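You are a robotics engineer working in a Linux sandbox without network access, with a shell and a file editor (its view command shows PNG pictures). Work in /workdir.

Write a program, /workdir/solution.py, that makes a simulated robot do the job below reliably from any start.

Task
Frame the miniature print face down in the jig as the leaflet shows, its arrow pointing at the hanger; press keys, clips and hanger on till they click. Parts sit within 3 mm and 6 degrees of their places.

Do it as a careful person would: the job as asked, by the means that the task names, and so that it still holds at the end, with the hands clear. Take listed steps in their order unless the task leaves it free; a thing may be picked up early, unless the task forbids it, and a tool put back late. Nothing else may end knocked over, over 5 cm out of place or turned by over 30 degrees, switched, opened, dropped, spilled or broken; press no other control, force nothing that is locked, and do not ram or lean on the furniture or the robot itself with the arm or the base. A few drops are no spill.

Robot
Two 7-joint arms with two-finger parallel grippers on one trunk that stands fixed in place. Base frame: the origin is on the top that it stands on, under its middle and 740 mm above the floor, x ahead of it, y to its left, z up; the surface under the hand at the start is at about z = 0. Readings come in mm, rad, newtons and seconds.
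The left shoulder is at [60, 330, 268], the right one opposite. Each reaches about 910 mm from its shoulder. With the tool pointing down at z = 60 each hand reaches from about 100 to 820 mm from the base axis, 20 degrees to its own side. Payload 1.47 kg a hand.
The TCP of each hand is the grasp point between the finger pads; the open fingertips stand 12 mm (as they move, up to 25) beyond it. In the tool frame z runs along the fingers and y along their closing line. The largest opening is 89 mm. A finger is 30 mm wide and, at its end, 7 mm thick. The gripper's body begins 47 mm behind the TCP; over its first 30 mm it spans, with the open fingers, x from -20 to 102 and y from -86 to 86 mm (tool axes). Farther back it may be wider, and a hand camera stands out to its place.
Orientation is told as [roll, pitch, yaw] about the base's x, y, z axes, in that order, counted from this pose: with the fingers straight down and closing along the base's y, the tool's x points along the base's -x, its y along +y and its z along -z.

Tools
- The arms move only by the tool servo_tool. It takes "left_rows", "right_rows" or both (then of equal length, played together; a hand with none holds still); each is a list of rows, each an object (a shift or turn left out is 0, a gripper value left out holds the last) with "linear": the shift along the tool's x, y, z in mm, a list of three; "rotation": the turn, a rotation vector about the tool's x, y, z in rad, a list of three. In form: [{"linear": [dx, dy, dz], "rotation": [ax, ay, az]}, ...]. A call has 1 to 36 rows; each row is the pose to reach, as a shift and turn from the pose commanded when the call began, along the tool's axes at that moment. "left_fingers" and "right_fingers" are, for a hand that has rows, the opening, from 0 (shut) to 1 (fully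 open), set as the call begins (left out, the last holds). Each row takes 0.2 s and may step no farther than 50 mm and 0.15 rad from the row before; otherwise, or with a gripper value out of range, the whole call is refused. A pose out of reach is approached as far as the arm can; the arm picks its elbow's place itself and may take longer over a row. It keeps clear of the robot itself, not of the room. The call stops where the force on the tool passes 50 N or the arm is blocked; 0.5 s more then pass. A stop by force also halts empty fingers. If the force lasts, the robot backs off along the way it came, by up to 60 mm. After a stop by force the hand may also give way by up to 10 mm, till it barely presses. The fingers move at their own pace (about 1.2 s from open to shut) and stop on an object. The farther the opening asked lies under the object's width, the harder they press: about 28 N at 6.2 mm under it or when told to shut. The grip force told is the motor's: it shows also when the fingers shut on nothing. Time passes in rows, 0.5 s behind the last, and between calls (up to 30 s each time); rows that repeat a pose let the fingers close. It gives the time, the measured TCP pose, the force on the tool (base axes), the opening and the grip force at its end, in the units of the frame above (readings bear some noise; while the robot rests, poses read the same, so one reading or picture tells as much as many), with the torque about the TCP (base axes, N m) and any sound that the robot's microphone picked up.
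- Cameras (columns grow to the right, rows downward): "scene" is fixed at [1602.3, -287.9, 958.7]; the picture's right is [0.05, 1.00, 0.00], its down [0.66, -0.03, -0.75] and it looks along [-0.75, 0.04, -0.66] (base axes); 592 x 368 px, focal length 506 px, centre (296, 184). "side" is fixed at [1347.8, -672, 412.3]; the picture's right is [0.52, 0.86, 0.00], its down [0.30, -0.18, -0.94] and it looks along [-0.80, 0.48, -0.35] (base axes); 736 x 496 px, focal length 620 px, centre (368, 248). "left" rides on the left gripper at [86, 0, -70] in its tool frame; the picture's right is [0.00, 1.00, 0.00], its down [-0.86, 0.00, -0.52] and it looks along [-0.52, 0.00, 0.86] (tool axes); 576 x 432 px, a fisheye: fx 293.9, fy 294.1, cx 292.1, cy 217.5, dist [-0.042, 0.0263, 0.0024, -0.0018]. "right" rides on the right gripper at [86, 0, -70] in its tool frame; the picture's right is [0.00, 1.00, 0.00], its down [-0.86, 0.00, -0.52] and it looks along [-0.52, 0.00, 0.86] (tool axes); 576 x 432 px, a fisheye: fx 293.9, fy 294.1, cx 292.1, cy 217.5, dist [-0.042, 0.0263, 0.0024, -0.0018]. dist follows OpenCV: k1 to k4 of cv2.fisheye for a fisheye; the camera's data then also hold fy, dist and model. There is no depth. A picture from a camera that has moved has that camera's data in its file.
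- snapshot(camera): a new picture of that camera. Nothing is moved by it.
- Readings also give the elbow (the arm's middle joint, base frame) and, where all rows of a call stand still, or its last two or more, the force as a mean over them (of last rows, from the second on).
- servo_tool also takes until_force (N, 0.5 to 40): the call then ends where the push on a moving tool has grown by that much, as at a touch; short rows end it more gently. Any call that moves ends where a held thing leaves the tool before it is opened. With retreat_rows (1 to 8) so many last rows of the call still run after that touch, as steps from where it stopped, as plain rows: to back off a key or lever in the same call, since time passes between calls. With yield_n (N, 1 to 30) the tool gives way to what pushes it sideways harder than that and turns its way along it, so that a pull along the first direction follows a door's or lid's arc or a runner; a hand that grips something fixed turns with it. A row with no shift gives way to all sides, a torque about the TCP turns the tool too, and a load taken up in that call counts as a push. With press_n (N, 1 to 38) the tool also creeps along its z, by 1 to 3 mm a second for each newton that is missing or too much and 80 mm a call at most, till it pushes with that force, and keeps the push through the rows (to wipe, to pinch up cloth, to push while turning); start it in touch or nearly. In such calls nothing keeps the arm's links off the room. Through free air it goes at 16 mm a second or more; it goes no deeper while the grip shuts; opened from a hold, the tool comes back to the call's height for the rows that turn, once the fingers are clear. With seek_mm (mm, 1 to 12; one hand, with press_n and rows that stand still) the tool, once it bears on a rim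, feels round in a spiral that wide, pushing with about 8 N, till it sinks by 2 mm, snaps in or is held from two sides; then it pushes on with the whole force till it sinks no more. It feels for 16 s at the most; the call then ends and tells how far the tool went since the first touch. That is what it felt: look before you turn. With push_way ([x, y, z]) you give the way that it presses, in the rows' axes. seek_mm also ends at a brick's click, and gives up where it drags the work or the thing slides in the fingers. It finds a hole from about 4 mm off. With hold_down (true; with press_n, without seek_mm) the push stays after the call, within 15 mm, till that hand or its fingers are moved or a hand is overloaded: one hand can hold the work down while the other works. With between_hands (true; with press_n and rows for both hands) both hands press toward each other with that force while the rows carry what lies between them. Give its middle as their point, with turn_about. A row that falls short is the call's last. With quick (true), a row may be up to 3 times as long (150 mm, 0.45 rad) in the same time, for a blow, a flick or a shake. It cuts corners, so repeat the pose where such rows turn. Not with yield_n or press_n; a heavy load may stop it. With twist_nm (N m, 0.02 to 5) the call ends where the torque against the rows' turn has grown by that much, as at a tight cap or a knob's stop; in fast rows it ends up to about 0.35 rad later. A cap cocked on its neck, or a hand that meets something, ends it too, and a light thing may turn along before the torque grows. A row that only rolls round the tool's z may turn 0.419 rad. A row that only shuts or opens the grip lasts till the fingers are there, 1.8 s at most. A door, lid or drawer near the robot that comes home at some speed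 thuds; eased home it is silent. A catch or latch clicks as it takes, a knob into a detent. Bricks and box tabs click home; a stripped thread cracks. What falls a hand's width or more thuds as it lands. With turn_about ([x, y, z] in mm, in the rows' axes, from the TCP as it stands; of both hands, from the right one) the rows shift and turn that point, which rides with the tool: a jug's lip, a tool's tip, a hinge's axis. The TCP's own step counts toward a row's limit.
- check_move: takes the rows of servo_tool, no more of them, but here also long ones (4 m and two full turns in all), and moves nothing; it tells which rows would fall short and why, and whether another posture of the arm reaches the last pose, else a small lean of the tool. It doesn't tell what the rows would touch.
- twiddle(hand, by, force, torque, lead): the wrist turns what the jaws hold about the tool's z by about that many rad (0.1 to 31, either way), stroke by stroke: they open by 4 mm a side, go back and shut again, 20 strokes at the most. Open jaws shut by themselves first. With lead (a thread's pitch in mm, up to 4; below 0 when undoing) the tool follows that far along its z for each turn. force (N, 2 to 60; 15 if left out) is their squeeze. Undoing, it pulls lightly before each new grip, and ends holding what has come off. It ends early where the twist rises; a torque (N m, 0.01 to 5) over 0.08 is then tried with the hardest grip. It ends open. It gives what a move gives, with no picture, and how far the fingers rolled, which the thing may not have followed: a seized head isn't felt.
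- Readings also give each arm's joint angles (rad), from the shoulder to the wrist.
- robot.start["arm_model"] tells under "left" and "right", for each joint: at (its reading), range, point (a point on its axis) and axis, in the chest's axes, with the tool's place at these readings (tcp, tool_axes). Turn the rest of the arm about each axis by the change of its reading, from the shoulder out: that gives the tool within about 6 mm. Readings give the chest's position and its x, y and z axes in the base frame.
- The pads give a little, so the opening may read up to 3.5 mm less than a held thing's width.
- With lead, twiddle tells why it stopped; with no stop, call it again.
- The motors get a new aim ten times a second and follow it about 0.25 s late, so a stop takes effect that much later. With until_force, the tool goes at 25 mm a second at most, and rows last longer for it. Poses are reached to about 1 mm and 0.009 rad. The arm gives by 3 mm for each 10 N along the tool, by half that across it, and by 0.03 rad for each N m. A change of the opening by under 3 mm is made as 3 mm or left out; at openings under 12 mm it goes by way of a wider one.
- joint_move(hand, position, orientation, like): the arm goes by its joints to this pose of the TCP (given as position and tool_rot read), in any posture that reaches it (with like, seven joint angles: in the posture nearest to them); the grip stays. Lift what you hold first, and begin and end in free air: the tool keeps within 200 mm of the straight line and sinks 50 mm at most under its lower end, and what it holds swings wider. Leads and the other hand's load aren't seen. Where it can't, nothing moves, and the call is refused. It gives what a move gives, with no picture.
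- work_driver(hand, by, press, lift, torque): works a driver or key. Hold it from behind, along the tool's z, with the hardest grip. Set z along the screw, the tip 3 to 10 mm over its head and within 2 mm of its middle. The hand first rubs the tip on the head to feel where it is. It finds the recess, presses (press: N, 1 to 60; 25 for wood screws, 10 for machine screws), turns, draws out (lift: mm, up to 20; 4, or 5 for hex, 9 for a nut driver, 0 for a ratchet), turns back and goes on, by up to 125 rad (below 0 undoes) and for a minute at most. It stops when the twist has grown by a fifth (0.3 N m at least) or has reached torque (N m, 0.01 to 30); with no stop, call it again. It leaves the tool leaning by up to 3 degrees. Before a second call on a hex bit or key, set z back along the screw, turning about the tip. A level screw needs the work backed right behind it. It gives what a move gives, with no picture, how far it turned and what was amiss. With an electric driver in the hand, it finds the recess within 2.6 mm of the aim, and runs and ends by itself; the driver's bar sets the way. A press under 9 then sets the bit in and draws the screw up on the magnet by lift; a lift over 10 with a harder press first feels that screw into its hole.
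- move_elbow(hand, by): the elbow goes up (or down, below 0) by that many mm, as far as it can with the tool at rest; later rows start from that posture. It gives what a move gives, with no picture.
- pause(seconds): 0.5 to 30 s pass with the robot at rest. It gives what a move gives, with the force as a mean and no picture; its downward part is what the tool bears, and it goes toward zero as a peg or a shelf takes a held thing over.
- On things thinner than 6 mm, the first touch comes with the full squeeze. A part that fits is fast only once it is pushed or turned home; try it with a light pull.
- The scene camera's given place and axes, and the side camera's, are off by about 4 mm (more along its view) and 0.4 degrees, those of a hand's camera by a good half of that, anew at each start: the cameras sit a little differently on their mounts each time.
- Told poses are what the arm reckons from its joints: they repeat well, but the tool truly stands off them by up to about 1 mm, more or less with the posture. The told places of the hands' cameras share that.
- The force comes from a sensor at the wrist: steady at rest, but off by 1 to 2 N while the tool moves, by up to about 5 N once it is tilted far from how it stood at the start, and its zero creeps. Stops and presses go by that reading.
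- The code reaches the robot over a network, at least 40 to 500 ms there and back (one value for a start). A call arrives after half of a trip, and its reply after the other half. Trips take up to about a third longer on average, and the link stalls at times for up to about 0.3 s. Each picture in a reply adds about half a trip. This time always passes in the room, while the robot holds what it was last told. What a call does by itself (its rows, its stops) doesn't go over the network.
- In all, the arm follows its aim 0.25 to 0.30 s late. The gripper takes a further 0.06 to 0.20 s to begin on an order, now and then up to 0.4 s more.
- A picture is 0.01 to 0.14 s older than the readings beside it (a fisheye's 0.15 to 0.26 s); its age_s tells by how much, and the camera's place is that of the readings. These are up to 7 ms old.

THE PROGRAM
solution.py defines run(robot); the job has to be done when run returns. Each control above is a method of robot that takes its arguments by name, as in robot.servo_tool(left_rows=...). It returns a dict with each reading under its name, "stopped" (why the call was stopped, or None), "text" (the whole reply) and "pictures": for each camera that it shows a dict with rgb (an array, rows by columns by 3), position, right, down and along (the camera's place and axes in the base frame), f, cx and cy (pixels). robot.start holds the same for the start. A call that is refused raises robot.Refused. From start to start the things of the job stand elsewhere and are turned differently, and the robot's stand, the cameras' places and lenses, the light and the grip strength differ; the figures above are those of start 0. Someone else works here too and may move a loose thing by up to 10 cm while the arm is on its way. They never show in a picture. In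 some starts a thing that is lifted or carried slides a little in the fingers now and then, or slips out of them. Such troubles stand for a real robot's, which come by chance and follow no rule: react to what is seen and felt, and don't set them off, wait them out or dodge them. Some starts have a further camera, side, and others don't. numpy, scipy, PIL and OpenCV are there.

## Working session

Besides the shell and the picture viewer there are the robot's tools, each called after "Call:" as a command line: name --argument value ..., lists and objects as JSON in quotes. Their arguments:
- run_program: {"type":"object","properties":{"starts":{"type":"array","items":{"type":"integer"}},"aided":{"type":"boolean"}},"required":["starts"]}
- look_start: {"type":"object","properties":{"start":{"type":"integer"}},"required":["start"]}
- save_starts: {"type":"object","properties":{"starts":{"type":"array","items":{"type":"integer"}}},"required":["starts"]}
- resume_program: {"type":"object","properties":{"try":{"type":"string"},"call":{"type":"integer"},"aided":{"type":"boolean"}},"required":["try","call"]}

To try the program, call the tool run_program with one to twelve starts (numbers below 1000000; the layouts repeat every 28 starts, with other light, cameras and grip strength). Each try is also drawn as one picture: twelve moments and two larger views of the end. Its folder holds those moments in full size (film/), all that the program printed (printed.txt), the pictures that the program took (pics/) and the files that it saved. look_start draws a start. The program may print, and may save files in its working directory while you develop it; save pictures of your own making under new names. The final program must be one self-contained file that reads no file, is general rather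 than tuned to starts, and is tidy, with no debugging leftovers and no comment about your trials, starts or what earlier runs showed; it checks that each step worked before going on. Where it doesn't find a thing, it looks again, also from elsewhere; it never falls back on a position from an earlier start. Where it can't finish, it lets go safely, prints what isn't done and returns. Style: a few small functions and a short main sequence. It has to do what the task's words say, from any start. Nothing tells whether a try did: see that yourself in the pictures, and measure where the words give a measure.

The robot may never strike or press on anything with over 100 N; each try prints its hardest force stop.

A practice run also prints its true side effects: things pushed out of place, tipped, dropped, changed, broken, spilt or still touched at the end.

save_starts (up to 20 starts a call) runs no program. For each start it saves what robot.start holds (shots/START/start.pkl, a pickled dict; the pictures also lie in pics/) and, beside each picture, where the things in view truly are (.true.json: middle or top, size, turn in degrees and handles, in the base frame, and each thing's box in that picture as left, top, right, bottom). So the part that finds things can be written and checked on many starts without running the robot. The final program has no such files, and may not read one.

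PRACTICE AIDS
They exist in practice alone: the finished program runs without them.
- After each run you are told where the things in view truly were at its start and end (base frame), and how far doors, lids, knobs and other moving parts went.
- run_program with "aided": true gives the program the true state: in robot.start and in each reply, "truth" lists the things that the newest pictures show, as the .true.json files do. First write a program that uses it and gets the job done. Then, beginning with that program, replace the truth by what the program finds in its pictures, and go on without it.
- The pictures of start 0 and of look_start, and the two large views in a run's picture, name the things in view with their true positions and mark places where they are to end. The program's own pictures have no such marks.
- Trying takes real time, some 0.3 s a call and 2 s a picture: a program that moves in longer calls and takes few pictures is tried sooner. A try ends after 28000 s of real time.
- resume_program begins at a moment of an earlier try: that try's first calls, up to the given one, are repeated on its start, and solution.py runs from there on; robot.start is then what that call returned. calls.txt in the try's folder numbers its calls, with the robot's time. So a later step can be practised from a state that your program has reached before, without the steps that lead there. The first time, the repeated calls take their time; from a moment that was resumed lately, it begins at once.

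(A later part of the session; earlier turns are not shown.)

```bash
cd /workdir/dev; cat p6_parts.py
```

```text
# ---------------------------------------------------------------- the parts

def near(value, middle, width):
    return ramp(abs(value - middle), 1.6 * width, 0.6 * width)


def rail_colour(bright, red, yellow, glare):
    return ramp(yellow, 0.22, 0.32) * ramp(yellow - 1.5 * red, 0.32, 0.22)


def key_colour(bright, red, yellow, glare):
    return ramp(bright, -0.3, -0.6) * ramp(red, -0.02, 0.06) * near(yellow, 0.0, 0.14)


def brass_colour(bright, red, yellow, glare):
    return np.maximum(ramp(yellow - 1.5 * red, 0.17, 0.36) * ramp(yellow, 0.05, 0.2), glare)


def pane_colour(bright, red, yellow, glare):
    return near(red, -0.135, 0.06) * near(yellow, -0.07, 0.06) * near(bright, -0.1, 0.3)


def teal_colour(bright, red, yellow, glare):
    return ramp(red, -0.25, -0.4)


def print_colour(bright, red, yellow, glare):
    white = ramp(bright, 0.0, 0.15) * ramp(red + yellow, -0.15, -0.3)
    return np.max([teal_colour(bright, red, yellow, glare), white, ramp(red, 0.2, 0.35)], 0)


def backing_colour(bright, red, yellow, glare):
    return near(red, 0.14, 0.07) * near(yellow, 0.2, 0.08)


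@dataclass(eq=False)
class Kind:
    """What a part looks like and how it may be held: by a grip to fit it, by a tow to draw it nearer.
    Each is a place along the part, the hand's yaw, the fingertips' height, the width between them and any tilt.
    side tells which hand takes it by a grip. A part that lies the wrong way up is a kind of its own in the same family."""
    name: str
    shape: Shape
    colour: object
    grips: list = ()
    tows: list = ()
    side: str = "right"
    family: object = None

    def __post_init__(self):
        self.family = self.family or self


def both_ways(grips):
    return [(x, yaw + turn, *rest) for x, yaw, *rest in grips for turn in (0, np.pi)]


def all_round(tip, width):
    return [(0, yaw, tip, width) for yaw in np.arange(-8, 8) * np.pi / 8]


def rail_kind(name, half, shifts):
    return Kind(name, rail_shape(half), rail_colour, both_ways((x, 0, 9.5, 30) for x in shifts),
                both_ways((x, 0, 5, 30) for x in shifts + (half - 36, 36 - half)) + all_round(RAIL_H - 0.3, 4.4))


def sheet_kind(name, shape, colour, tip, tows=()):
    """Where a sheet lies flat on something, only the corners of tilted fingers get a hold on it."""
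    grips = [(x * side, np.pi * (side < 0), tip, 55) for x in (-20, 0, -38, 20, 38) for side in (1, -1)]
    return Kind(name, shape, colour, grips + both_ways((x, 0, 0.7, 55, 0.25) for x in (0, -25, 25)), both_ways([(0, 0, tip, 55)]) + list(tows))


def toppled_kind(kind, pitch, yaw):
    """A small part that has fallen over. Its x points to where its top is, and so does the hand that rights it."""
    shape = kind.shape.toppled(pose(pitch=pitch) @ pose(yaw=yaw))
    length, width = shape.high - shape.low - 2
    sides = (1, -1) if pitch > 2 else (1,)
    return Kind("fallen " + kind.name, shape, kind.colour, [(side * (13.5 - length / 2), np.pi * (side < 0), 1.0, width) for side in sides],
                both_ways([(0, 0, 1.0, width), (0, np.pi / 2, 1.0, length)]), family=kind)


SHEET = box(60, 27.5)
BACKING_H = 7.2
HANGER_PINS = [(34.0, 12.0), (34.0, -12.0)]
LONG_RAIL = rail_kind("long rail", 90.4, (0, 15, -15, 30, -30))
SHORT_RAIL = rail_kind("short rail", 57.8, (0, 9, -9))
KEY_OUTLINE = [(9.25, 5.75), (0, 2.9), (-9.25, 5.75), (-9.25, -5.75), (0, -2.9), (9.25, -5.75)]
KEY = Kind("key", Shape([(KEY_OUTLINE, 0, 14)], period=np.pi, spacing=1.2), key_colour,
           *(both_ways([(0, 0, tip, 11.5), (0, np.pi / 2, tip, 18.5)]) for tip in (7.5, 3)))
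PANE = sheet_kind("pane", Shape([(SHEET, 0, 2)], period=np.pi), pane_colour, -3.0)
MAT = sheet_kind("mat", Shape([(SHEET, 0, 2)], [(box(47.2, 17.2), 0, 2)], np.pi), teal_colour, -3.0)
PRINT = sheet_kind("print", PANE.shape, print_colour, -3.0)
FACE_UP = Kind("face-up print", PRINT.shape, print_colour, [(20, 0, -3.5, 55), (-20, np.pi, -3.5, 55), (14, 0, 0.7, 55, 0.25),
                                                           (-14, np.pi, 0.7, 55, 0.25)], PRINT.tows, "left", PRINT)
BACKING = sheet_kind("backing", Shape([(SHEET, 0, BACKING_H)] + [(disc(2.2, *pin), BACKING_H, 12) for pin in HANGER_PINS], period=np.pi,
                                      skip=lambda points: (abs(points[:, 0]) < 50) & (abs(points[:, 1]) < 20)),
                     backing_colour, 1.0, both_ways([(34, 0, BACKING_H + 0.3, 28.4)]))
CLIP = Kind("clip", Shape([(np.vstack([disc(6)[5:16], disc(4, 21)[15:], disc(4, 21)[:6]]), 0, 2), (disc(6), 0, 10.3),
                           (disc(5), 10.3, 12)], spacing=1.2),
            brass_colour, all_round(4.5, 12), all_round(3, 12))
HANGER = Kind("hanger", Shape([(box(17.5, 5.7), 8, 9.4), (disc(5.8, 12), 0, 8), (disc(5.8, -12), 0, 8)], period=np.pi, spacing=1.2),
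              brass_colour, both_ways([(0, 0, 3, 12)]), both_ways([(0, 0, 3, 12), (0, np.pi / 2, 3, 35.5)]))
BLOCK = Kind("block", Shape([(box(17.5, 6), 0, 8)], period=np.pi), backing_colour)
PLATE = Kind("jig", JIG, None)
REST = Kind("rest", Shape([(box(72, 42), 0, 8)], spacing=100), None)
RAILS, SHEETS = (LONG_RAIL, SHORT_RAIL), (PANE, MAT, PRINT, BACKING, FACE_UP)
FALLEN = {kind: [toppled_kind(kind, *np.radians(turn)) for turn in turns] for kind, turns in (
    (KEY, [(90, 90), (90, 0)]), (CLIP, [(90, 84.5), (90, -84.5), (180, 90)]), (HANGER, [(90, 90), (180, 90)]))}
KIT = {LONG_RAIL: 2, SHORT_RAIL: 2, BACKING: 1, MAT: 1, PRINT: 1, PANE: 1, HANGER: 1, CLIP: 4, KEY: 4, BLOCK: 8}

RAIL_SEATS = [(LONG_RAIL, pose(0, -43, PLATE_H)), (LONG_RAIL, pose(0, 43, PLATE_H, np.pi)),
              (SHORT_RAIL, pose(75.5, 0, PLATE_H, np.pi / 2)), (SHORT_RAIL, pose(-75.5, 0, PLATE_H, -np.pi / 2))]
KEY_SEATS = [pose(75.5 * x, 43 * y, PLATE_H + RAIL_H - 14, -x * y * np.pi / 4) for x, y in ((1, 1), (-1, -1), (1, -1), (-1, 1))]
SHEET_SEATS = {kind: pose(z=PLATE_H + LIP_H + 2 * layer, yaw=np.pi) for layer, kind in enumerate(SHEETS[:4])}
CLIP_SEATS = [seat @ pose(z=RAIL_H, yaw=np.pi / 2) for _, seat in RAIL_SEATS]
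HANGER_SEAT = SHEET_SEATS[BACKING] @ pose(HANGER_PINS[0][0], 0, BACKING_H, np.pi / 2)
FRAME = Shape([(box(90.5, 58), 0, RAIL_H)],
              [(outline, 0, RAIL_H) for outline in [box(60.5, 28)] + [apply(seat, np.c_[KEY_OUTLINE, np.zeros(6)])[:, :2] for seat in KEY_SEATS]],
              skip=lambda points: points[:, 2] < RAIL_H)


@dataclass(eq=False)
class Part:
    kind: Kind
    place: np.ndarray
    score: float = 0.0
    support: float = 0.0


def tints(view, jig):
    """Brightness, redness and yellowness of each pixel, measured against the board's own colour, and its glare."""
    logs = np.log(cv2.GaussianBlur(view.rgb, (0, 0), 0.7) + 8)
    points = ground(pose(BOARD_SHIFT), BOARD_HALF, 0, 5.0).reshape(-1, 3)
    points = apply(jig, points[(abs(points[:, 0]) > 115) | (abs(points[:, 1]) > 85)])
    seen = read(logs, view.project(points[view.sees(points)]))
    red, green, blue = np.moveaxis(logs - (np.median(seen, 0) if len(seen) else 0), -1, 0)
    return np.float32([(red + green + blue) / 3, red - green, green - blue, ramp(view.rgb[..., :2].min(2), 238, 250)])


def best_views(views, point, count):
    seeing = [view for view in views if view.sees(point + np.array([(0, 0, 0), (12, 12, 0), (-12, -12, 0)])).all()]
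    return sorted(seeing, key=lambda view: np.linalg.norm(view.place[:3, 3] - point))[:count]


def on_board(points, jig, margin=0.0):
    return (abs(apply(inv(jig @ pose(BOARD_SHIFT)), points)[..., :2]) < np.subtract(BOARD_HALF, margin)).all(-1)


def heights(points, jig, parts):
    """Height of the table, the board or the topmost part at each point."""
    top = BOARD_Z * on_board(points, jig)
    for part in parts:
        local = apply(inv(part.place), points)
        top = np.maximum(top, points[..., 2] - local[..., 2] + part.kind.shape.span(local)[1])
    return top


def colour_finds(kind, views, jig, parts):
    """Places on and around the board that look like the kind of part."""
    points = ground(jig @ pose(BOARD_SHIFT), np.add(BOARD_HALF, 50), BOARD_Z, 1.0 if kind.shape.radius < 30 else 2.0)
    if kind in FALLEN:
        points[..., 2] = cv2.medianBlur(np.float32(heights(points, jig, parts)), 5)
    levels = (8,) if kind in SHEETS else (2, 16) if kind in RAILS else (2, 12) if kind is KEY else (0.55 * kind.shape.height,)
    evidence = top_view(views, [kind.colour(*tints(view, jig)) for view in views], points, levels)
    if kind is PRINT:
        evidence *= on_board(points, jig, 6)
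    for score, place in matches(evidence, points, kind.shape, 5, KIT[kind] + 5):
        nearby = best_views(views, place[:3, 3], 4)
        if nearby and score > 0.15:
            best = settle(kind, nearby, place)
            yield Part(kind, best.place, score * best.support * (1 if best.support > 0.55 else 0.5), best.support)


def settle(kind, views, place):
    """Fits a part that was found by its colour, either way round and at whatever height and slant it lies."""
    turn = 7 / kind.shape.radius
    guesses = [(pose(z=5), (5, 5, 7, 0, 0, turn))] if kind in SHEETS else [(pose(), (5, 5, 1, 0, 0, turn))]
    if kind in RAILS + SHEETS:
        guesses += [(pose(z=7, roll=roll, pitch=pitch), (5, 5, 6, 0.12, 0.07, turn))
                    for roll, pitch in ((0, 0), (0.2, 0), (-0.2, 0), (0, 0.12), (0, -0.12))]
    if kind in RAILS:
        guesses += [(guess @ pose(y=7, yaw=np.pi), spread) for guess, spread in guesses]
    fits = [fit(views, kind.shape, place @ guess, spread) for guess, spread in guesses]
    best = max(fits, key=lambda found: found.support - 0.03 * (tilt_of(found.place) > 1e-3))
    return Fit(levelled(best.place), best.support)


def levelled(place):
    """The pose made exact, if it is about flat on the board or on the blocks that the sheets start on."""
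    for level in (BOARD_Z, BOARD_Z + BLOCK.shape.height):
        if tilt_of(place) < 0.025 and abs(place[2, 3] - level) < 1.6:
            return pose(*place[:2, 3], level, yaw_of(place))
    return place


def resting(kind, level, jig, parts):
    """The pose in which a large part, let down at this place, comes to rest on what lies under it."""
    points = footprint(Part(kind, pose()), 3.0)
    under = heights(apply(level, points), jig, parts)
    z, along, across = linprog((1, 0, 0), -np.c_[np.ones(len(points)), points[:, :2]], -under, bounds=(None, None)).x
    return raised(level, z) @ pose(pitch=-np.arctan(along), roll=np.arctan(across))


def edge_finds(kind, views, last, jig, parts):
    """Poses that a large part may have come to rest in around its last known place, by its edges alone."""
    nearby, spread = best_views(views, pose(*last[:2, 3], 20)[:3, 3], 4), np.array((7, 6, 4, 0.1, 0.06, 7 / kind.shape.radius))
    seeds = [pose(*last[:2, 3], yaw=yaw_of(last)) @ pose(x, y, yaw=turn) for x, y, turn in TRIALS[:140, :3] * (40, 35, 0.5)]
    fits = [fit(nearby, kind.shape, resting(kind, seed, jig, parts), spread) for seed in seeds if nearby]
    for share in (1.0, 0.5):
        fits = [found for found in fits if not any(mistaken(Part(kind, found.place), other) for other in parts)]
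        fits = [max(found, fit(nearby, kind.shape, found.place, share * spread), key=lambda found: found.support)
                for found in sorted(fits, key=lambda found: -found.support)[:12]]
    return [Part(kind, levelled(found.place), found.support - 0.45, found.support) for found in fits]


def candidates(kind, views, jig, parts, last_places=()):
    """Finds for a kind of part, the likeliest first. The slow search is only made if the clear finds aren't enough."""
    finds = sorted(colour_finds(kind, views, jig, parts), key=lambda part: -part.score)
    if kind in RAILS + SHEETS:
        yield from (part for part in finds if part.support > 0.8)
        finds = [part for part in finds if part.support <= 0.8]
        finds += [part for last in last_places for part in edge_finds(kind, views, last, jig, parts)]
    yield from sorted(finds, key=lambda part: -part.score)


def examine(arm, part, jig, parts):
    """Looks closely, from three sides, at what may be a small part. Returns it as it stands or lies."""
    middle = footprint(part).mean(0)
    views = views_of(arm, [(middle, yaw) for yaw in np.arange(3) * 2 * np.pi / 3], 165, 0.45)
    levels = np.unique(np.round(np.percentile(heights(middle + np.c_[disc(9), np.zeros(20)], jig, parts), (10, 90), method="nearest")))
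    found = []
    for kind in [part.kind] + FALLEN[part.kind]:
        centred = pose(*-(kind.shape.low + kind.shape.high) / 2)
        rough = max((fit(views, kind.shape, pose(*middle[:2], level, yaw) @ centred, (7, 7, 1, 0, 0, 0.25))
                     for level, yaw in product(levels, np.arange(0, kind.shape.period, 0.45))), key=lambda found: found.support)
        fine = fit(views, kind.shape, rough.place, (2, 2, 3, 0.2, 0.2, 0.1))
        best = fine if fine.support > rough.support + 0.08 else rough
        found.append(Part(kind, best.place, best.support, best.support))
    print('  examine', len(views), middle, levels, ' '.join('%s:%.2f' % (p.kind.name, p.score) for p in found))
    return max(found, key=lambda part: part.score)


def footprint(part, cell=2.0):
    shape = part.kind.shape
    points = ground(pose(), (shape.radius,) * 2, 0, cell).reshape(-1, 3)
    return apply(part.place, points[np.isfinite(shape.span(points)[1])])


def overlap(first, second):
    """Share of the first part's footprint that lies over or under the second."""
    return np.isfinite(second.kind.shape.span(apply(inv(second.place), footprint(first)))[1]).mean()


def rests_on(upper, lower):
    points = footprint(upper)
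    local = apply(inv(lower.place), points)
    top = lower.kind.shape.span(local)[1]
    return np.isfinite(top).any() and np.median((local[:, 2] - top)[np.isfinite(top)]) > -0.5 * lower.kind.shape.height - 1


def mistaken(part, other):
    """Whether a find is just another look at a part that is known already."""
    return overlap(part, other) > 0.3 and not (rests_on(part, other) and part.place[2, 3] > other.place[2, 3] + 5)


def merged(parts, origin):
    """One shape, in the origin's frame, of parts that stand upright."""
    prisms, edges = [], []
    for part in parts:
        link, shape = inv(origin) @ part.place, part.kind.shape
        prisms += [(apply(link, np.c_[outline, 0 * outline[:, 0]])[:, :2], low + link[2, 3], high + link[2, 3])
                   for outline, low, high in shape.prisms]
        edges.append(shape.moved_edges(link))
    shape = Shape(prisms, spacing=100)
    shape.edges = np.vstack(edges)
    return shape


def log_colours(view, place, points):
    return np.log(read(view.rgb, view.project(apply(place, points))) + 8)


def shows_picture(view, place):
    """Whether the print lies with its picture up: the picture's ground is teal, the back is white."""
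    colours = log_colours(view, place, ground(pose(), (45, 18), 2, 2.0))
    return np.mean(colours[..., 1] - colours[..., 0] > 0.3) > 0.12


def top_end(kind, view, place):
    """The pose of the print or the backing with x toward the arrow's head or the hanger's pins."""
    def mark(way):
        if kind is PRINT:
            colours = log_colours(view, way, np.vstack([ground(pose(25, y), (20, 2), 2, 1.0) for y in (9, -9)]))
            return np.mean(colours[..., 2] - colours[..., 0] > 0.3)
        patches = [log_colours(view, way, ground(pose(*pin), (5, 5), 8, 0.4)).reshape(-1, 3) for pin in HANGER_PINS]
        return np.mean([np.percentile(np.linalg.norm(patch - np.median(patch, 0), axis=1), 95) for patch in patches])

    ways = sorted(((mark(way), way) for way in (place, place @ pose(yaw=np.pi))), key=lambda pair: pair[0])
    print('  top end', kind.name, ways[0][0], ways[1][0])
    if ways[1][0] < 1.5 * ways[0][0] + 0.03:
        raise Trouble("the %s's top end can't be told" % kind.name)
    return ways[1][1]
```

```bash
cd /workdir/dev; cat p7_bench.py
```

```text
# ---------------------------------------------------------------- the bench

LEFT_PARK = pose(350, 330, 330, yaw=-0.6 * np.pi)
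RIGHT_PARK = pose(80, -130, 150, np.pi / 2)
HOVER = 50.0
TILTS = (0.0, 0.3, 0.5, 0.7, 0.9)


class Bench:
    """The two arms, the jig and all that is known about the parts. trails tells where each kind was last moved from and to."""

    def __init__(self, robot):
        self.robot, self.right, self.left = robot, Arm(robot, "right"), Arm(robot, "left")
        self.jig, self.fitted, self.loose, self.rests = None, [], [], []
        self.trails = {kind: [] for kind in KIT}
        self.surveys, self.depth_error, self.flaws = 0, 0.0, []

    def find_place(self):
        """Finds the jig and the leaflet. Where the hands hide the jig, they rise and the cameras look again."""
        pictures = self.robot.start["pictures"]
        for _ in range(3):
            views = [View(picture, opening=FULL_OPEN if name in ("left", "right") else None) for name, picture in pictures.items()]
            jig = find_jig(views)
            if jig is not None:
                break
            self.left.shift(y=60, z=70, hold=2)
            self.right.shift(z=70, hold=2)
            pictures = {name: self.robot.snapshot(camera=name)["pictures"][name] for name in pictures}
        else:
            raise Trouble("the jig is not in sight")
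        self.left.leaflet = self.right.leaflet = find_leaflet(views, jig)
        self.left.travel(LEFT_PARK, floor=170)
        self.jig = calibrate(self.right, jig)
        self.fitted = [Part(PLATE, self.jig)]
        self.left.leaflet = self.right.leaflet = measure_leaflet(self.right)

    def survey(self):
        """Looks over the whole board, each time from another side, for the loose parts that aren't where they were."""
        self.right.set_opening(FULL_OPEN)
        views = survey_views(self.right, self.jig, (0, 1.3, -0.6, 0.6, -1.3)[self.surveys % 5])
        gone = [part for part in self.fitted if self.pushed_out(part, views)] + [part for part in self.loose if self.moved(part, views)]
        for part in gone:
            (self.loose if part in self.loose else self.fitted).remove(part)
            self.trails[part.kind.family] = [part.place] + self.trails[part.kind.family][:2]
        print('gone', [part.kind.name for part in gone])
        for kind in filter(self.missing, KIT):
            for find in candidates(kind, views, self.jig, self.loose + self.fitted, self.trails[kind]):
                self.loose += self.confirmed(find, views)
                if not self.missing(kind):
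                    break
        self.surveys += 1
        print('survey', ' '.join('%s:%.2f' % (p.kind.name[:8], p.score) for p in self.loose if p.kind is not BLOCK), 'missing', [k.name for k in KIT if k is not BLOCK and self.missing(k)])

    def missing(self, kind):
        return KIT[kind] > sum(part.kind.family is kind for part in self.loose + self.fitted)

    def moved(self, part, views):
        """Whether a loose part is no longer at its place. If it is, that place is brought up to date."""
        spread = (3, 3, 0.5, 0, 0, 3 / part.kind.shape.radius)
        found = fit(best_views(views, part.place[:3, 3], 4), part.kind.shape, part.place, spread, self.hiding(part))
        if found.support > 0.68:
            part.place = levelled(found.place)
        return found.support <= 0.68

    def pushed_out(self, part, views):
        """Whether a rail that no key holds yet has left its place in the jig."""
        if part.kind not in RAILS or any(apart(key.place, part.place) < part.kind.shape.radius for key in self.frame_parts([KEY])):
            return False
        others = [(other.kind.shape, other.place) for other in self.fitted if other is not part]
        found = fit(best_views(views, part.place[:3, 3], 4), part.kind.shape, part.place, (4, 4, 1, 0.02, 0.02, 0.04), others)
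        print('  rail', found.support, six_of(inv(part.place) @ found.place))
        return found.support < 0.45 or apart(found.place, part.place) > 3

    def confirmed(self, find, views):
        """The part that a find turns out to be, in a list; else an empty one. A small part may have fallen, and gets a closer look."""
        if any(mistaken(find, other) for other in self.around(find)):
            return []
        if find.kind is PRINT and any(shows_picture(view, find.place) for view in best_views(views, find.place[:3, 3], 1)):
            find.kind = FACE_UP
        if not self.surveys or find.kind not in FALLEN:
            return [find] * bool(find.score > (0.17 if find.kind is PANE else 0.28))
        part = examine(self.right, find, self.jig, self.around(find))
        if part.kind in FALLEN[KEY] and self.trails[KEY] and apply(inv(part.place), self.trails[KEY][0][:3, 3])[0] > 0:
            part.place = part.place @ pose(yaw=np.pi)
        return [part] * bool(part.score > 0.6 and not any(mistaken(part, other) for other in self.around(part)))

    def hiding(self, part):
        """Shape and pose of all that may hide some of the part."""
        return [(other.kind.shape, other.place) for other in self.around(part) if other.place[2, 3] >= part.place[2, 3] - 3]

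    def around(self, part):
        return [other for other in self.loose + self.fitted if other is not part
                and apart(other.place, part.place) < other.kind.shape.radius + part.kind.shape.radius + 70]

    def covers(self, part):
        """The loose parts that lie on this one."""
        return [other for other in self.around(part) if other in self.loose and other.kind is not BLOCK
                and overlap(part, other) > 0.01 and rests_on(other, part)]

    def frame_parts(self, kinds):
        return [part for part in self.fitted if part.kind in kinds]


# ---------------------------------------------------------------- choosing grips and free spots

@dataclass
class Grip:
    """The hand's pose in a part's frame, the part's width there, and how awkward that is."""
    hand: np.ndarray
    width: float
    cost: float = 0.0


def grip_at(x, yaw, tip, width, tilt=0.0):
    """A tilted hand pinches with the fingers' lower corner."""
    corner = pose(-5 / np.tan(2 * tilt), pitch=-tilt) @ pose(15) if tilt else pose()
    return Grip(pose(x, 0, tip, yaw) @ corner @ pose(z=tip_depth(width)), width)


def finger_room(hand, width, others, spare=3.0):
    """How far the fingers, opened by the spare on each side, stay from other parts; negative where they hit one."""
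    for margin in (0.5, 2, 4, 6):
        slabs = [(15, width / 2, 7, 0), (15, width / 2, 7, 8), (9, width / 2, 14, 13), (18, width / 2, 21, 32), (22, 0, 70, 68)]
        points = np.array([(x, side * y, up - tip_depth(width)) for half, inner, thick, up in slabs for side in (1, -1)
                           for x in np.linspace(-half - margin, half + margin, 11)
                           for y in np.linspace(inner + 1, inner + spare + thick + margin, 6)])
        points = apply(hand, points)
        for other in others:
            local = apply(inv(other.place), points)
            if (local[:, 2] < other.kind.shape.span(local)[1] + 0.2).any():
                return margin - 2
    return 6


def awkwardness(arm, hand):
    """A cost for lack of room, at a pose and on the way down to it."""
    return 0.6 * (ROOMY - arm.room(hand, HOVER))


def best_grip(bench, arm, part, grips, seats=()):
    """The least awkward of the grips, for taking the part and bringing it to one of the seats; or None."""
    best = None
    for grip in sorted(grips, key=lambda grip: grip.cost):
        if best and grip.cost >= best.cost:
            break
        tips = apply(part.place @ grip.hand, np.c_[box(15, grip.width / 2), np.full(4, -tip_depth(grip.width))])
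        if (tips[:, 2] < heights(tips, bench.jig, ()) - 1).any():
            continue
        fingers = finger_room(part.place @ grip.hand, grip.width, bench.around(part))
        cost = grip.cost + 1.5 * (6 - fingers)
        if fingers < 0 or (best and cost >= best.cost):
            continue
        cost += awkwardness(arm, part.place @ grip.hand)
        if cost < 100:
            cost += min([awkwardness(arm, seat @ grip.hand) for seat in seats] or [0])
        if cost < (best.cost if best else 100):
            best = Grip(grip.hand, grip.width, cost)
    return best


def fitting_grips(kind):
    """The part's grips, the cheapest being those that leave most of it in the camera's view."""
    grips = [grip_at(*grip) for grip in kind.grips]
    for grip in grips:
        ahead = inv(grip.hand)[0, 3] - (20 if kind in SHEETS else 0)
        turn = abs(wrap(yaw_of(grip.hand), kind.shape.period if kind is CLIP else np.pi))
        grip.cost = 0.12 * abs(ahead) + 3 * turn + 40 * tilt_of(grip.hand)
    return grips


def towing_grips(arm, part):
    """Grips for which the hand may lean outward, so as to reach far, or stand off the middle of a small part, to keep off a wall."""
    outward = np.arctan2(*(part.place[:2, 3] - arm.shoulder[:2])[::-1])
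    grips = []
    for tow, tilt in product(part.kind.tows, TILTS[:1] if part.kind in SHEETS else TILTS):
        turn = abs(wrap(yaw_of(part.place) + tow[1] - outward))
        cost = 3 * tilt + tilt * turn + 0.1 * abs(tow[0]) + 9 * (tow[3] < 5)
        asides = (0, 10, -10) if part.kind.family in FALLEN and not tilt else (0,)
        if not tilt or turn < 1.3:
            grips += [Grip(grip_at(*tow, tilt).hand @ pose(aside), tow[3], cost + 0.4 * abs(aside)) for aside in asides]
    return grips


def free_spots(bench, arm, part, turns, count):
    """For each turn of the part so many places on the board where it can be put down, with their costs, the cheapest first."""
    points = ground(bench.jig @ pose(BOARD_SHIFT), BOARD_HALF, BOARD_Z, 3.0)
    free = heights(points, bench.jig, bench.loose + bench.fitted + bench.rests) <= BOARD_Z
    gaps = 3 * cv2.distanceTransform(np.uint8(free), cv2.DIST_L2, 3) * on_board(points, bench.jig, 12)
    reach, way = (np.linalg.norm(points[..., :2] - point[:2], axis=2) for point in (arm.shoulder, part.place[:3, 3]))
    spots = []
    for turn in turns:
        yaw = yaw_of(part.place) + turn
        gap = cv2.erode(gaps, np.uint8(pattern(part.kind.shape, yaw - yaw_of(bench.jig), 3.0, 5) > 0), borderValue=0)
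        cost = np.where(gap > 7, 0.5 * np.maximum(35 - gap, 0) + 0.05 * np.maximum(abs(reach - 500) - 90, 0) + 0.01 * way + abs(turn), np.inf)
        for _ in range(count):
            row, col = np.unravel_index(cost.argmin(), cost.shape)
            spots.append((cost[row, col], pose(*points[row, col], yaw)))
            cv2.circle(cost, (int(col), int(row)), 9, np.inf, -1)
    return sorted((spot for spot in spots if np.isfinite(spot[0])), key=lambda spot: spot[0])


def spot_for(bench, held):
    """The free spot where the held part is easiest to put down and to take up again."""
    arm, kind, best, least = held.arm, held.part.kind, None, 100
    now = Part(kind, held.place())
    for cost, spot in free_spots(bench, arm, now, np.arange(-8, 8) * np.pi / 8, 14):
        if cost > least - 3:
            break
        hand = held.hand_for(spot)
        cost += awkwardness(arm, hand) if finger_room(hand, held.width, bench.around(Part(kind, spot))) > 1 else np.inf
        again = cost < least and best_grip(bench, getattr(bench, kind.side), Part(kind, spot), fitting_grips(kind))
        if again and cost + again.cost * (kind not in SHEETS) < least:
            best, least = spot, cost + again.cost * (kind not in SHEETS)
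    print('  spot', least)
    return held.part.place if best is None else best


def tipping_pose(bench, held):
    """A pose in which the hand, tipped far back, can set a fallen part on a free spot."""
    arm = held.arm
    tops = cKDTree(np.vstack([footprint(other, 4.0) + (0, 0, other.kind.shape.height) for other in bench.loose + bench.fitted + bench.rests]))
    for (_, spot), turn in product(free_spots(bench, arm, held.part, [0], 120), (-1.6, 1.6, -2.1, 2.1, -1.1, 1.1, -2.6)):
        outward = np.arctan2(*(spot[:2, 3] - arm.shoulder[:2])[::-1])
        hand = pose(*spot[:3, 3], outward + turn, -1.12) @ pose(15, 0, tip_depth(held.width))
        gaps = tops.query(apply(hand, HAND_BALLS[:, :3]))[0] - HAND_BALLS[:, 3]
        if on_board(spot[:3, 3], bench.jig, 30) and gaps.min() > 4 and arm.room(hand, HOVER) > 12:
            return hand
    raise Trouble("no free spot for the %s" % held.part.kind.name)


# ---------------------------------------------------------------- handling one part

@dataclass
class Held:
    """A part in a hand, its pose in the hand's frame and its width between the fingers."""
    arm: Arm
    part: Part
    in_hand: np.ndarray
    width: float

    def __post_init__(self):
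        shape = self.part.kind.shape
        corners = np.array(list(product(*zip([*shape.low, 0], [*shape.high, shape.height]))))
        self.arm.load, self.arm.held = np.vstack([FINGERTIPS, apply(self.in_hand, corners)]), self

    def hand_for(self, place):
        return place @ inv(self.in_hand)

    def height_over(self, place):
        return (self.place() - place)[2, 3]

    def still_held(self):
        return abs(self.arm.opening - self.width) < 4 and self.arm.squeeze > 4

    def check(self):
        if not self.still_held():
            raise Trouble("the %s is not in the fingers" % self.part.kind.name)

    def locate(self, view):
        """Finds the part in a picture: it sits as it was gripped, or has slid down in the fingers. False if it isn't there."""
        kind, guess = self.part.kind, view.hand @ self.in_hand
        axes, turn = abs(self.in_hand[:3, :3].T), 0.2 if kind is CLIP else 0.015
        steady, slid = (fit([view], kind.shape, raised(guess, -down), np.r_[axes @ shifts, axes @ (0, tip, turn)])
                        for down, shifts, tip in ((0, (2.0, 1.5, 0.4), 0.02), (3.5, (0.6, 1.0, 3.5), 0.08)))
        found = slid if slid.support > steady.support + (0.08 if apart(steady.place, guess) < 1.2 else -0.05) else steady
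        print('  held', 'SLID' if found is slid else '', *['%.2f %s' % (f.support, six_of(inv(guess) @ f.place) * [1, 1, 1, 57, 57, 57]) for f in (steady, slid)])
        if found.support > 0.45:
            self.in_hand = inv(view.hand) @ found.place
        return found.support > 0.45

    def release(self, spare=3.5):
        self.arm.set_opening(self.width + 2 * spare)
        self.arm.load, self.arm.held = FINGERTIPS, None

    def place(self):
        return self.arm.hand @ self.in_hand


def shut_on(arm, kind, width):
    """Sheets are held lightly, lest they buckle."""
    arm.set_opening(width - 2 if kind in SHEETS and kind is not BACKING else max(width - 7, 0))


def pick(bench, arm, part, grip):
    """Looks at the part once more, takes it and lifts it."""
    kind, others = part.kind, bench.around(part)
    if arm is bench.left:
        bench.right.travel(bench.jig @ RIGHT_PARK)
    arm.travel(raised(part.place @ grip.hand, HOVER), HOVER)
    arm.set_opening(min(grip.width + 45, FULL_OPEN))
    bench.loose.remove(part)
    bench.trails[kind.family] = [part.place]
    seen = fit([arm.look()], kind.shape, part.place, (5, 5, 0.5 if arm is bench.right else 3, 0, 0, 4 / kind.shape.radius), bench.hiding(part))
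    print('  pick', kind.name, 'support %.2f' % seen.support, six_of(inv(part.place) @ seen.place)[[0, 1, 2, 5]], 'cost %.1f tilt %.1f width %d' % (grip.cost, tilt_of(grip.hand), grip.width), 'twist', arm.joints[2])
    if seen.support < 0.5:
        raise Trouble("the %s is not where it was" % kind.name)
    if arm is bench.right:
        part.place = seen.place
    hand = part.place @ grip.hand
    spare = 3 + np.clip(finger_room(hand, grip.width, others) - 1.5, 0, 4)
    if kind in SHEETS and tilt_of(grip.hand) > 0.1:
        hand, spare = raised(hand, -2), min(spare, 4)
    arm.glide(raised(hand, 22), opening=grip.width + 2 * spare, hold=4)
    arm.glide(hand, speed=25, until_force=4, hold=1)
    if (arm.hand - part.place @ grip.hand)[2, 3] > 2:
        raise Trouble("the fingers met something beside the %s" % kind.name)
    shut_on(arm, kind, grip.width)
    print('  grip', arm.opening, arm.squeeze, (arm.hand - hand)[:3, 3], 'twist', arm.joints[2])
    held = Held(arm, part, inv(arm.hand) @ part.place, grip.width)
    held.in_hand[1, 3] = inv(grip.hand)[1, 3]
    held.check()
    if kind in SHEETS and abs(part.place[2, 3] - BOARD_Z - BLOCK.shape.height) < 2:
        bench.rests.append(Part(REST, part.place))
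    arm.shift(z=HOVER, speed=80, hold=2)
    held.check()
    if arm is bench.right and not held.locate(arm.look()):
        arm.touch_down(HOVER + 1)
        held.release(5)
        raise Trouble("the %s sits badly in the fingers" % kind.name)
    return held


def put_down(bench, held):
    """Sets the held part on a free spot of the board."""
    arm, part = held.arm, held.part
    spot = spot_for(bench, held)
    arm.travel(held.hand_for(raised(spot, 20)), 20)
    held.check()
    arm.touch_down(22)
    print('  put down', (inv(bench.jig) @ spot)[:2, 3], held.height_over(spot))
    held.release(5)
    arm.shift(z=HOVER)
    part.place = spot
    bench.loose.append(part)


def move_away(bench, part):
    """Takes a part that is in the way, or too far off, to a free spot within easy reach."""
    grip = best_grip(bench, bench.right, part, towing_grips(bench.right, part) + fitting_grips(part.kind))
    if grip is None:
        raise Trouble("the %s can't be got at" % part.kind.name)
    put_down(bench, pick(bench, bench.right, part, grip))


def set_upright(bench, part):
    """Gives a fallen part a quarter turn toward its base."""
    arm = bench.right
    grip = best_grip(bench, arm, part, fitting_grips(part.kind))
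    if grip is None:
        return move_away(bench, part)
    held = pick(bench, arm, part, grip)
    arm.travel(raised(tipping_pose(bench, held), 25), 25)
    held.check()
    arm.touch_down(28)
    print('  tipped', arm.hand[:3, 3], arm.joints, arm.clearance(arm.joints))
    bench.trails[part.kind.family] = [held.place()]
    held.release(6)
    arm.shift(z=HOVER)


def tidy(bench):
    """Surveys the board, rights what has fallen over and takes what is loose off the jig."""
    for _ in range(6):
        bench.survey()
        fallen = [part for part in bench.loose if part.kind in sum(FALLEN.values(), [])]
        strays = [part for part in bench.loose if part.kind is not BLOCK and overlap(part, bench.fitted[0]) > 0.05]
        if not fallen + strays:
            return
        (set_upright if fallen else move_away)(bench, (fallen + strays)[0])


def take(bench, kind, seats=()):
    """Takes the handiest loose part of the kind, first clearing what lies on it or drawing it nearer."""
    arm, grips = getattr(bench, kind.side), fitting_grips(kind)
    for _ in range(4):
        parts = [part for part in bench.loose if part.kind is kind]
        free = [part for part in parts if not bench.covers(part)]
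        options = [(best_grip(bench, arm, part, grips, seats), part) for part in free]
        grip, part = min(options, key=lambda option: option[0].cost if option[0] else np.inf, default=(None, None))
        if grip and (grip.cost < 10 or kind in SHEETS or arm.room(part.place @ grip.hand) > 15):
            return pick(bench, arm, part, grip)
        tows = [(best_grip(bench, bench.right, part, towing_grips(bench.right, part)), part) for part in free]
        if any(tow for tow, _ in tows):
            move_away(bench, min(tows, key=lambda option: option[0].cost if option[0] else np.inf)[1])
        else:
            move_away(bench, obstacle(bench, kind, parts))
            bench.survey()
    raise Trouble("no %s can be got at" % kind.name)


def obstacle(bench, kind, parts):
    """The loose part that is most in the way of these. One that wasn't found may lie under the backing."""
    movable = [other for other in bench.loose if other.kind is not BLOCK and not bench.covers(other)]
    if parts:
        near_by = [other for other in movable if other in bench.around(parts[0])]
        gaps = [cKDTree(footprint(other)[:, :2]).query(footprint(parts[0])[:, :2])[0].min() for other in near_by]
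        suspects = [near_by[np.argmin(gaps)]] if near_by and min(gaps) < 25 else []
    else:
        suspects = [other for other in movable if other.kind is BACKING and other.place[2, 3] > BOARD_Z + 1]
    if not suspects:
        raise Trouble("no %s is in sight and free" % kind.name)
    return suspects[0]
```

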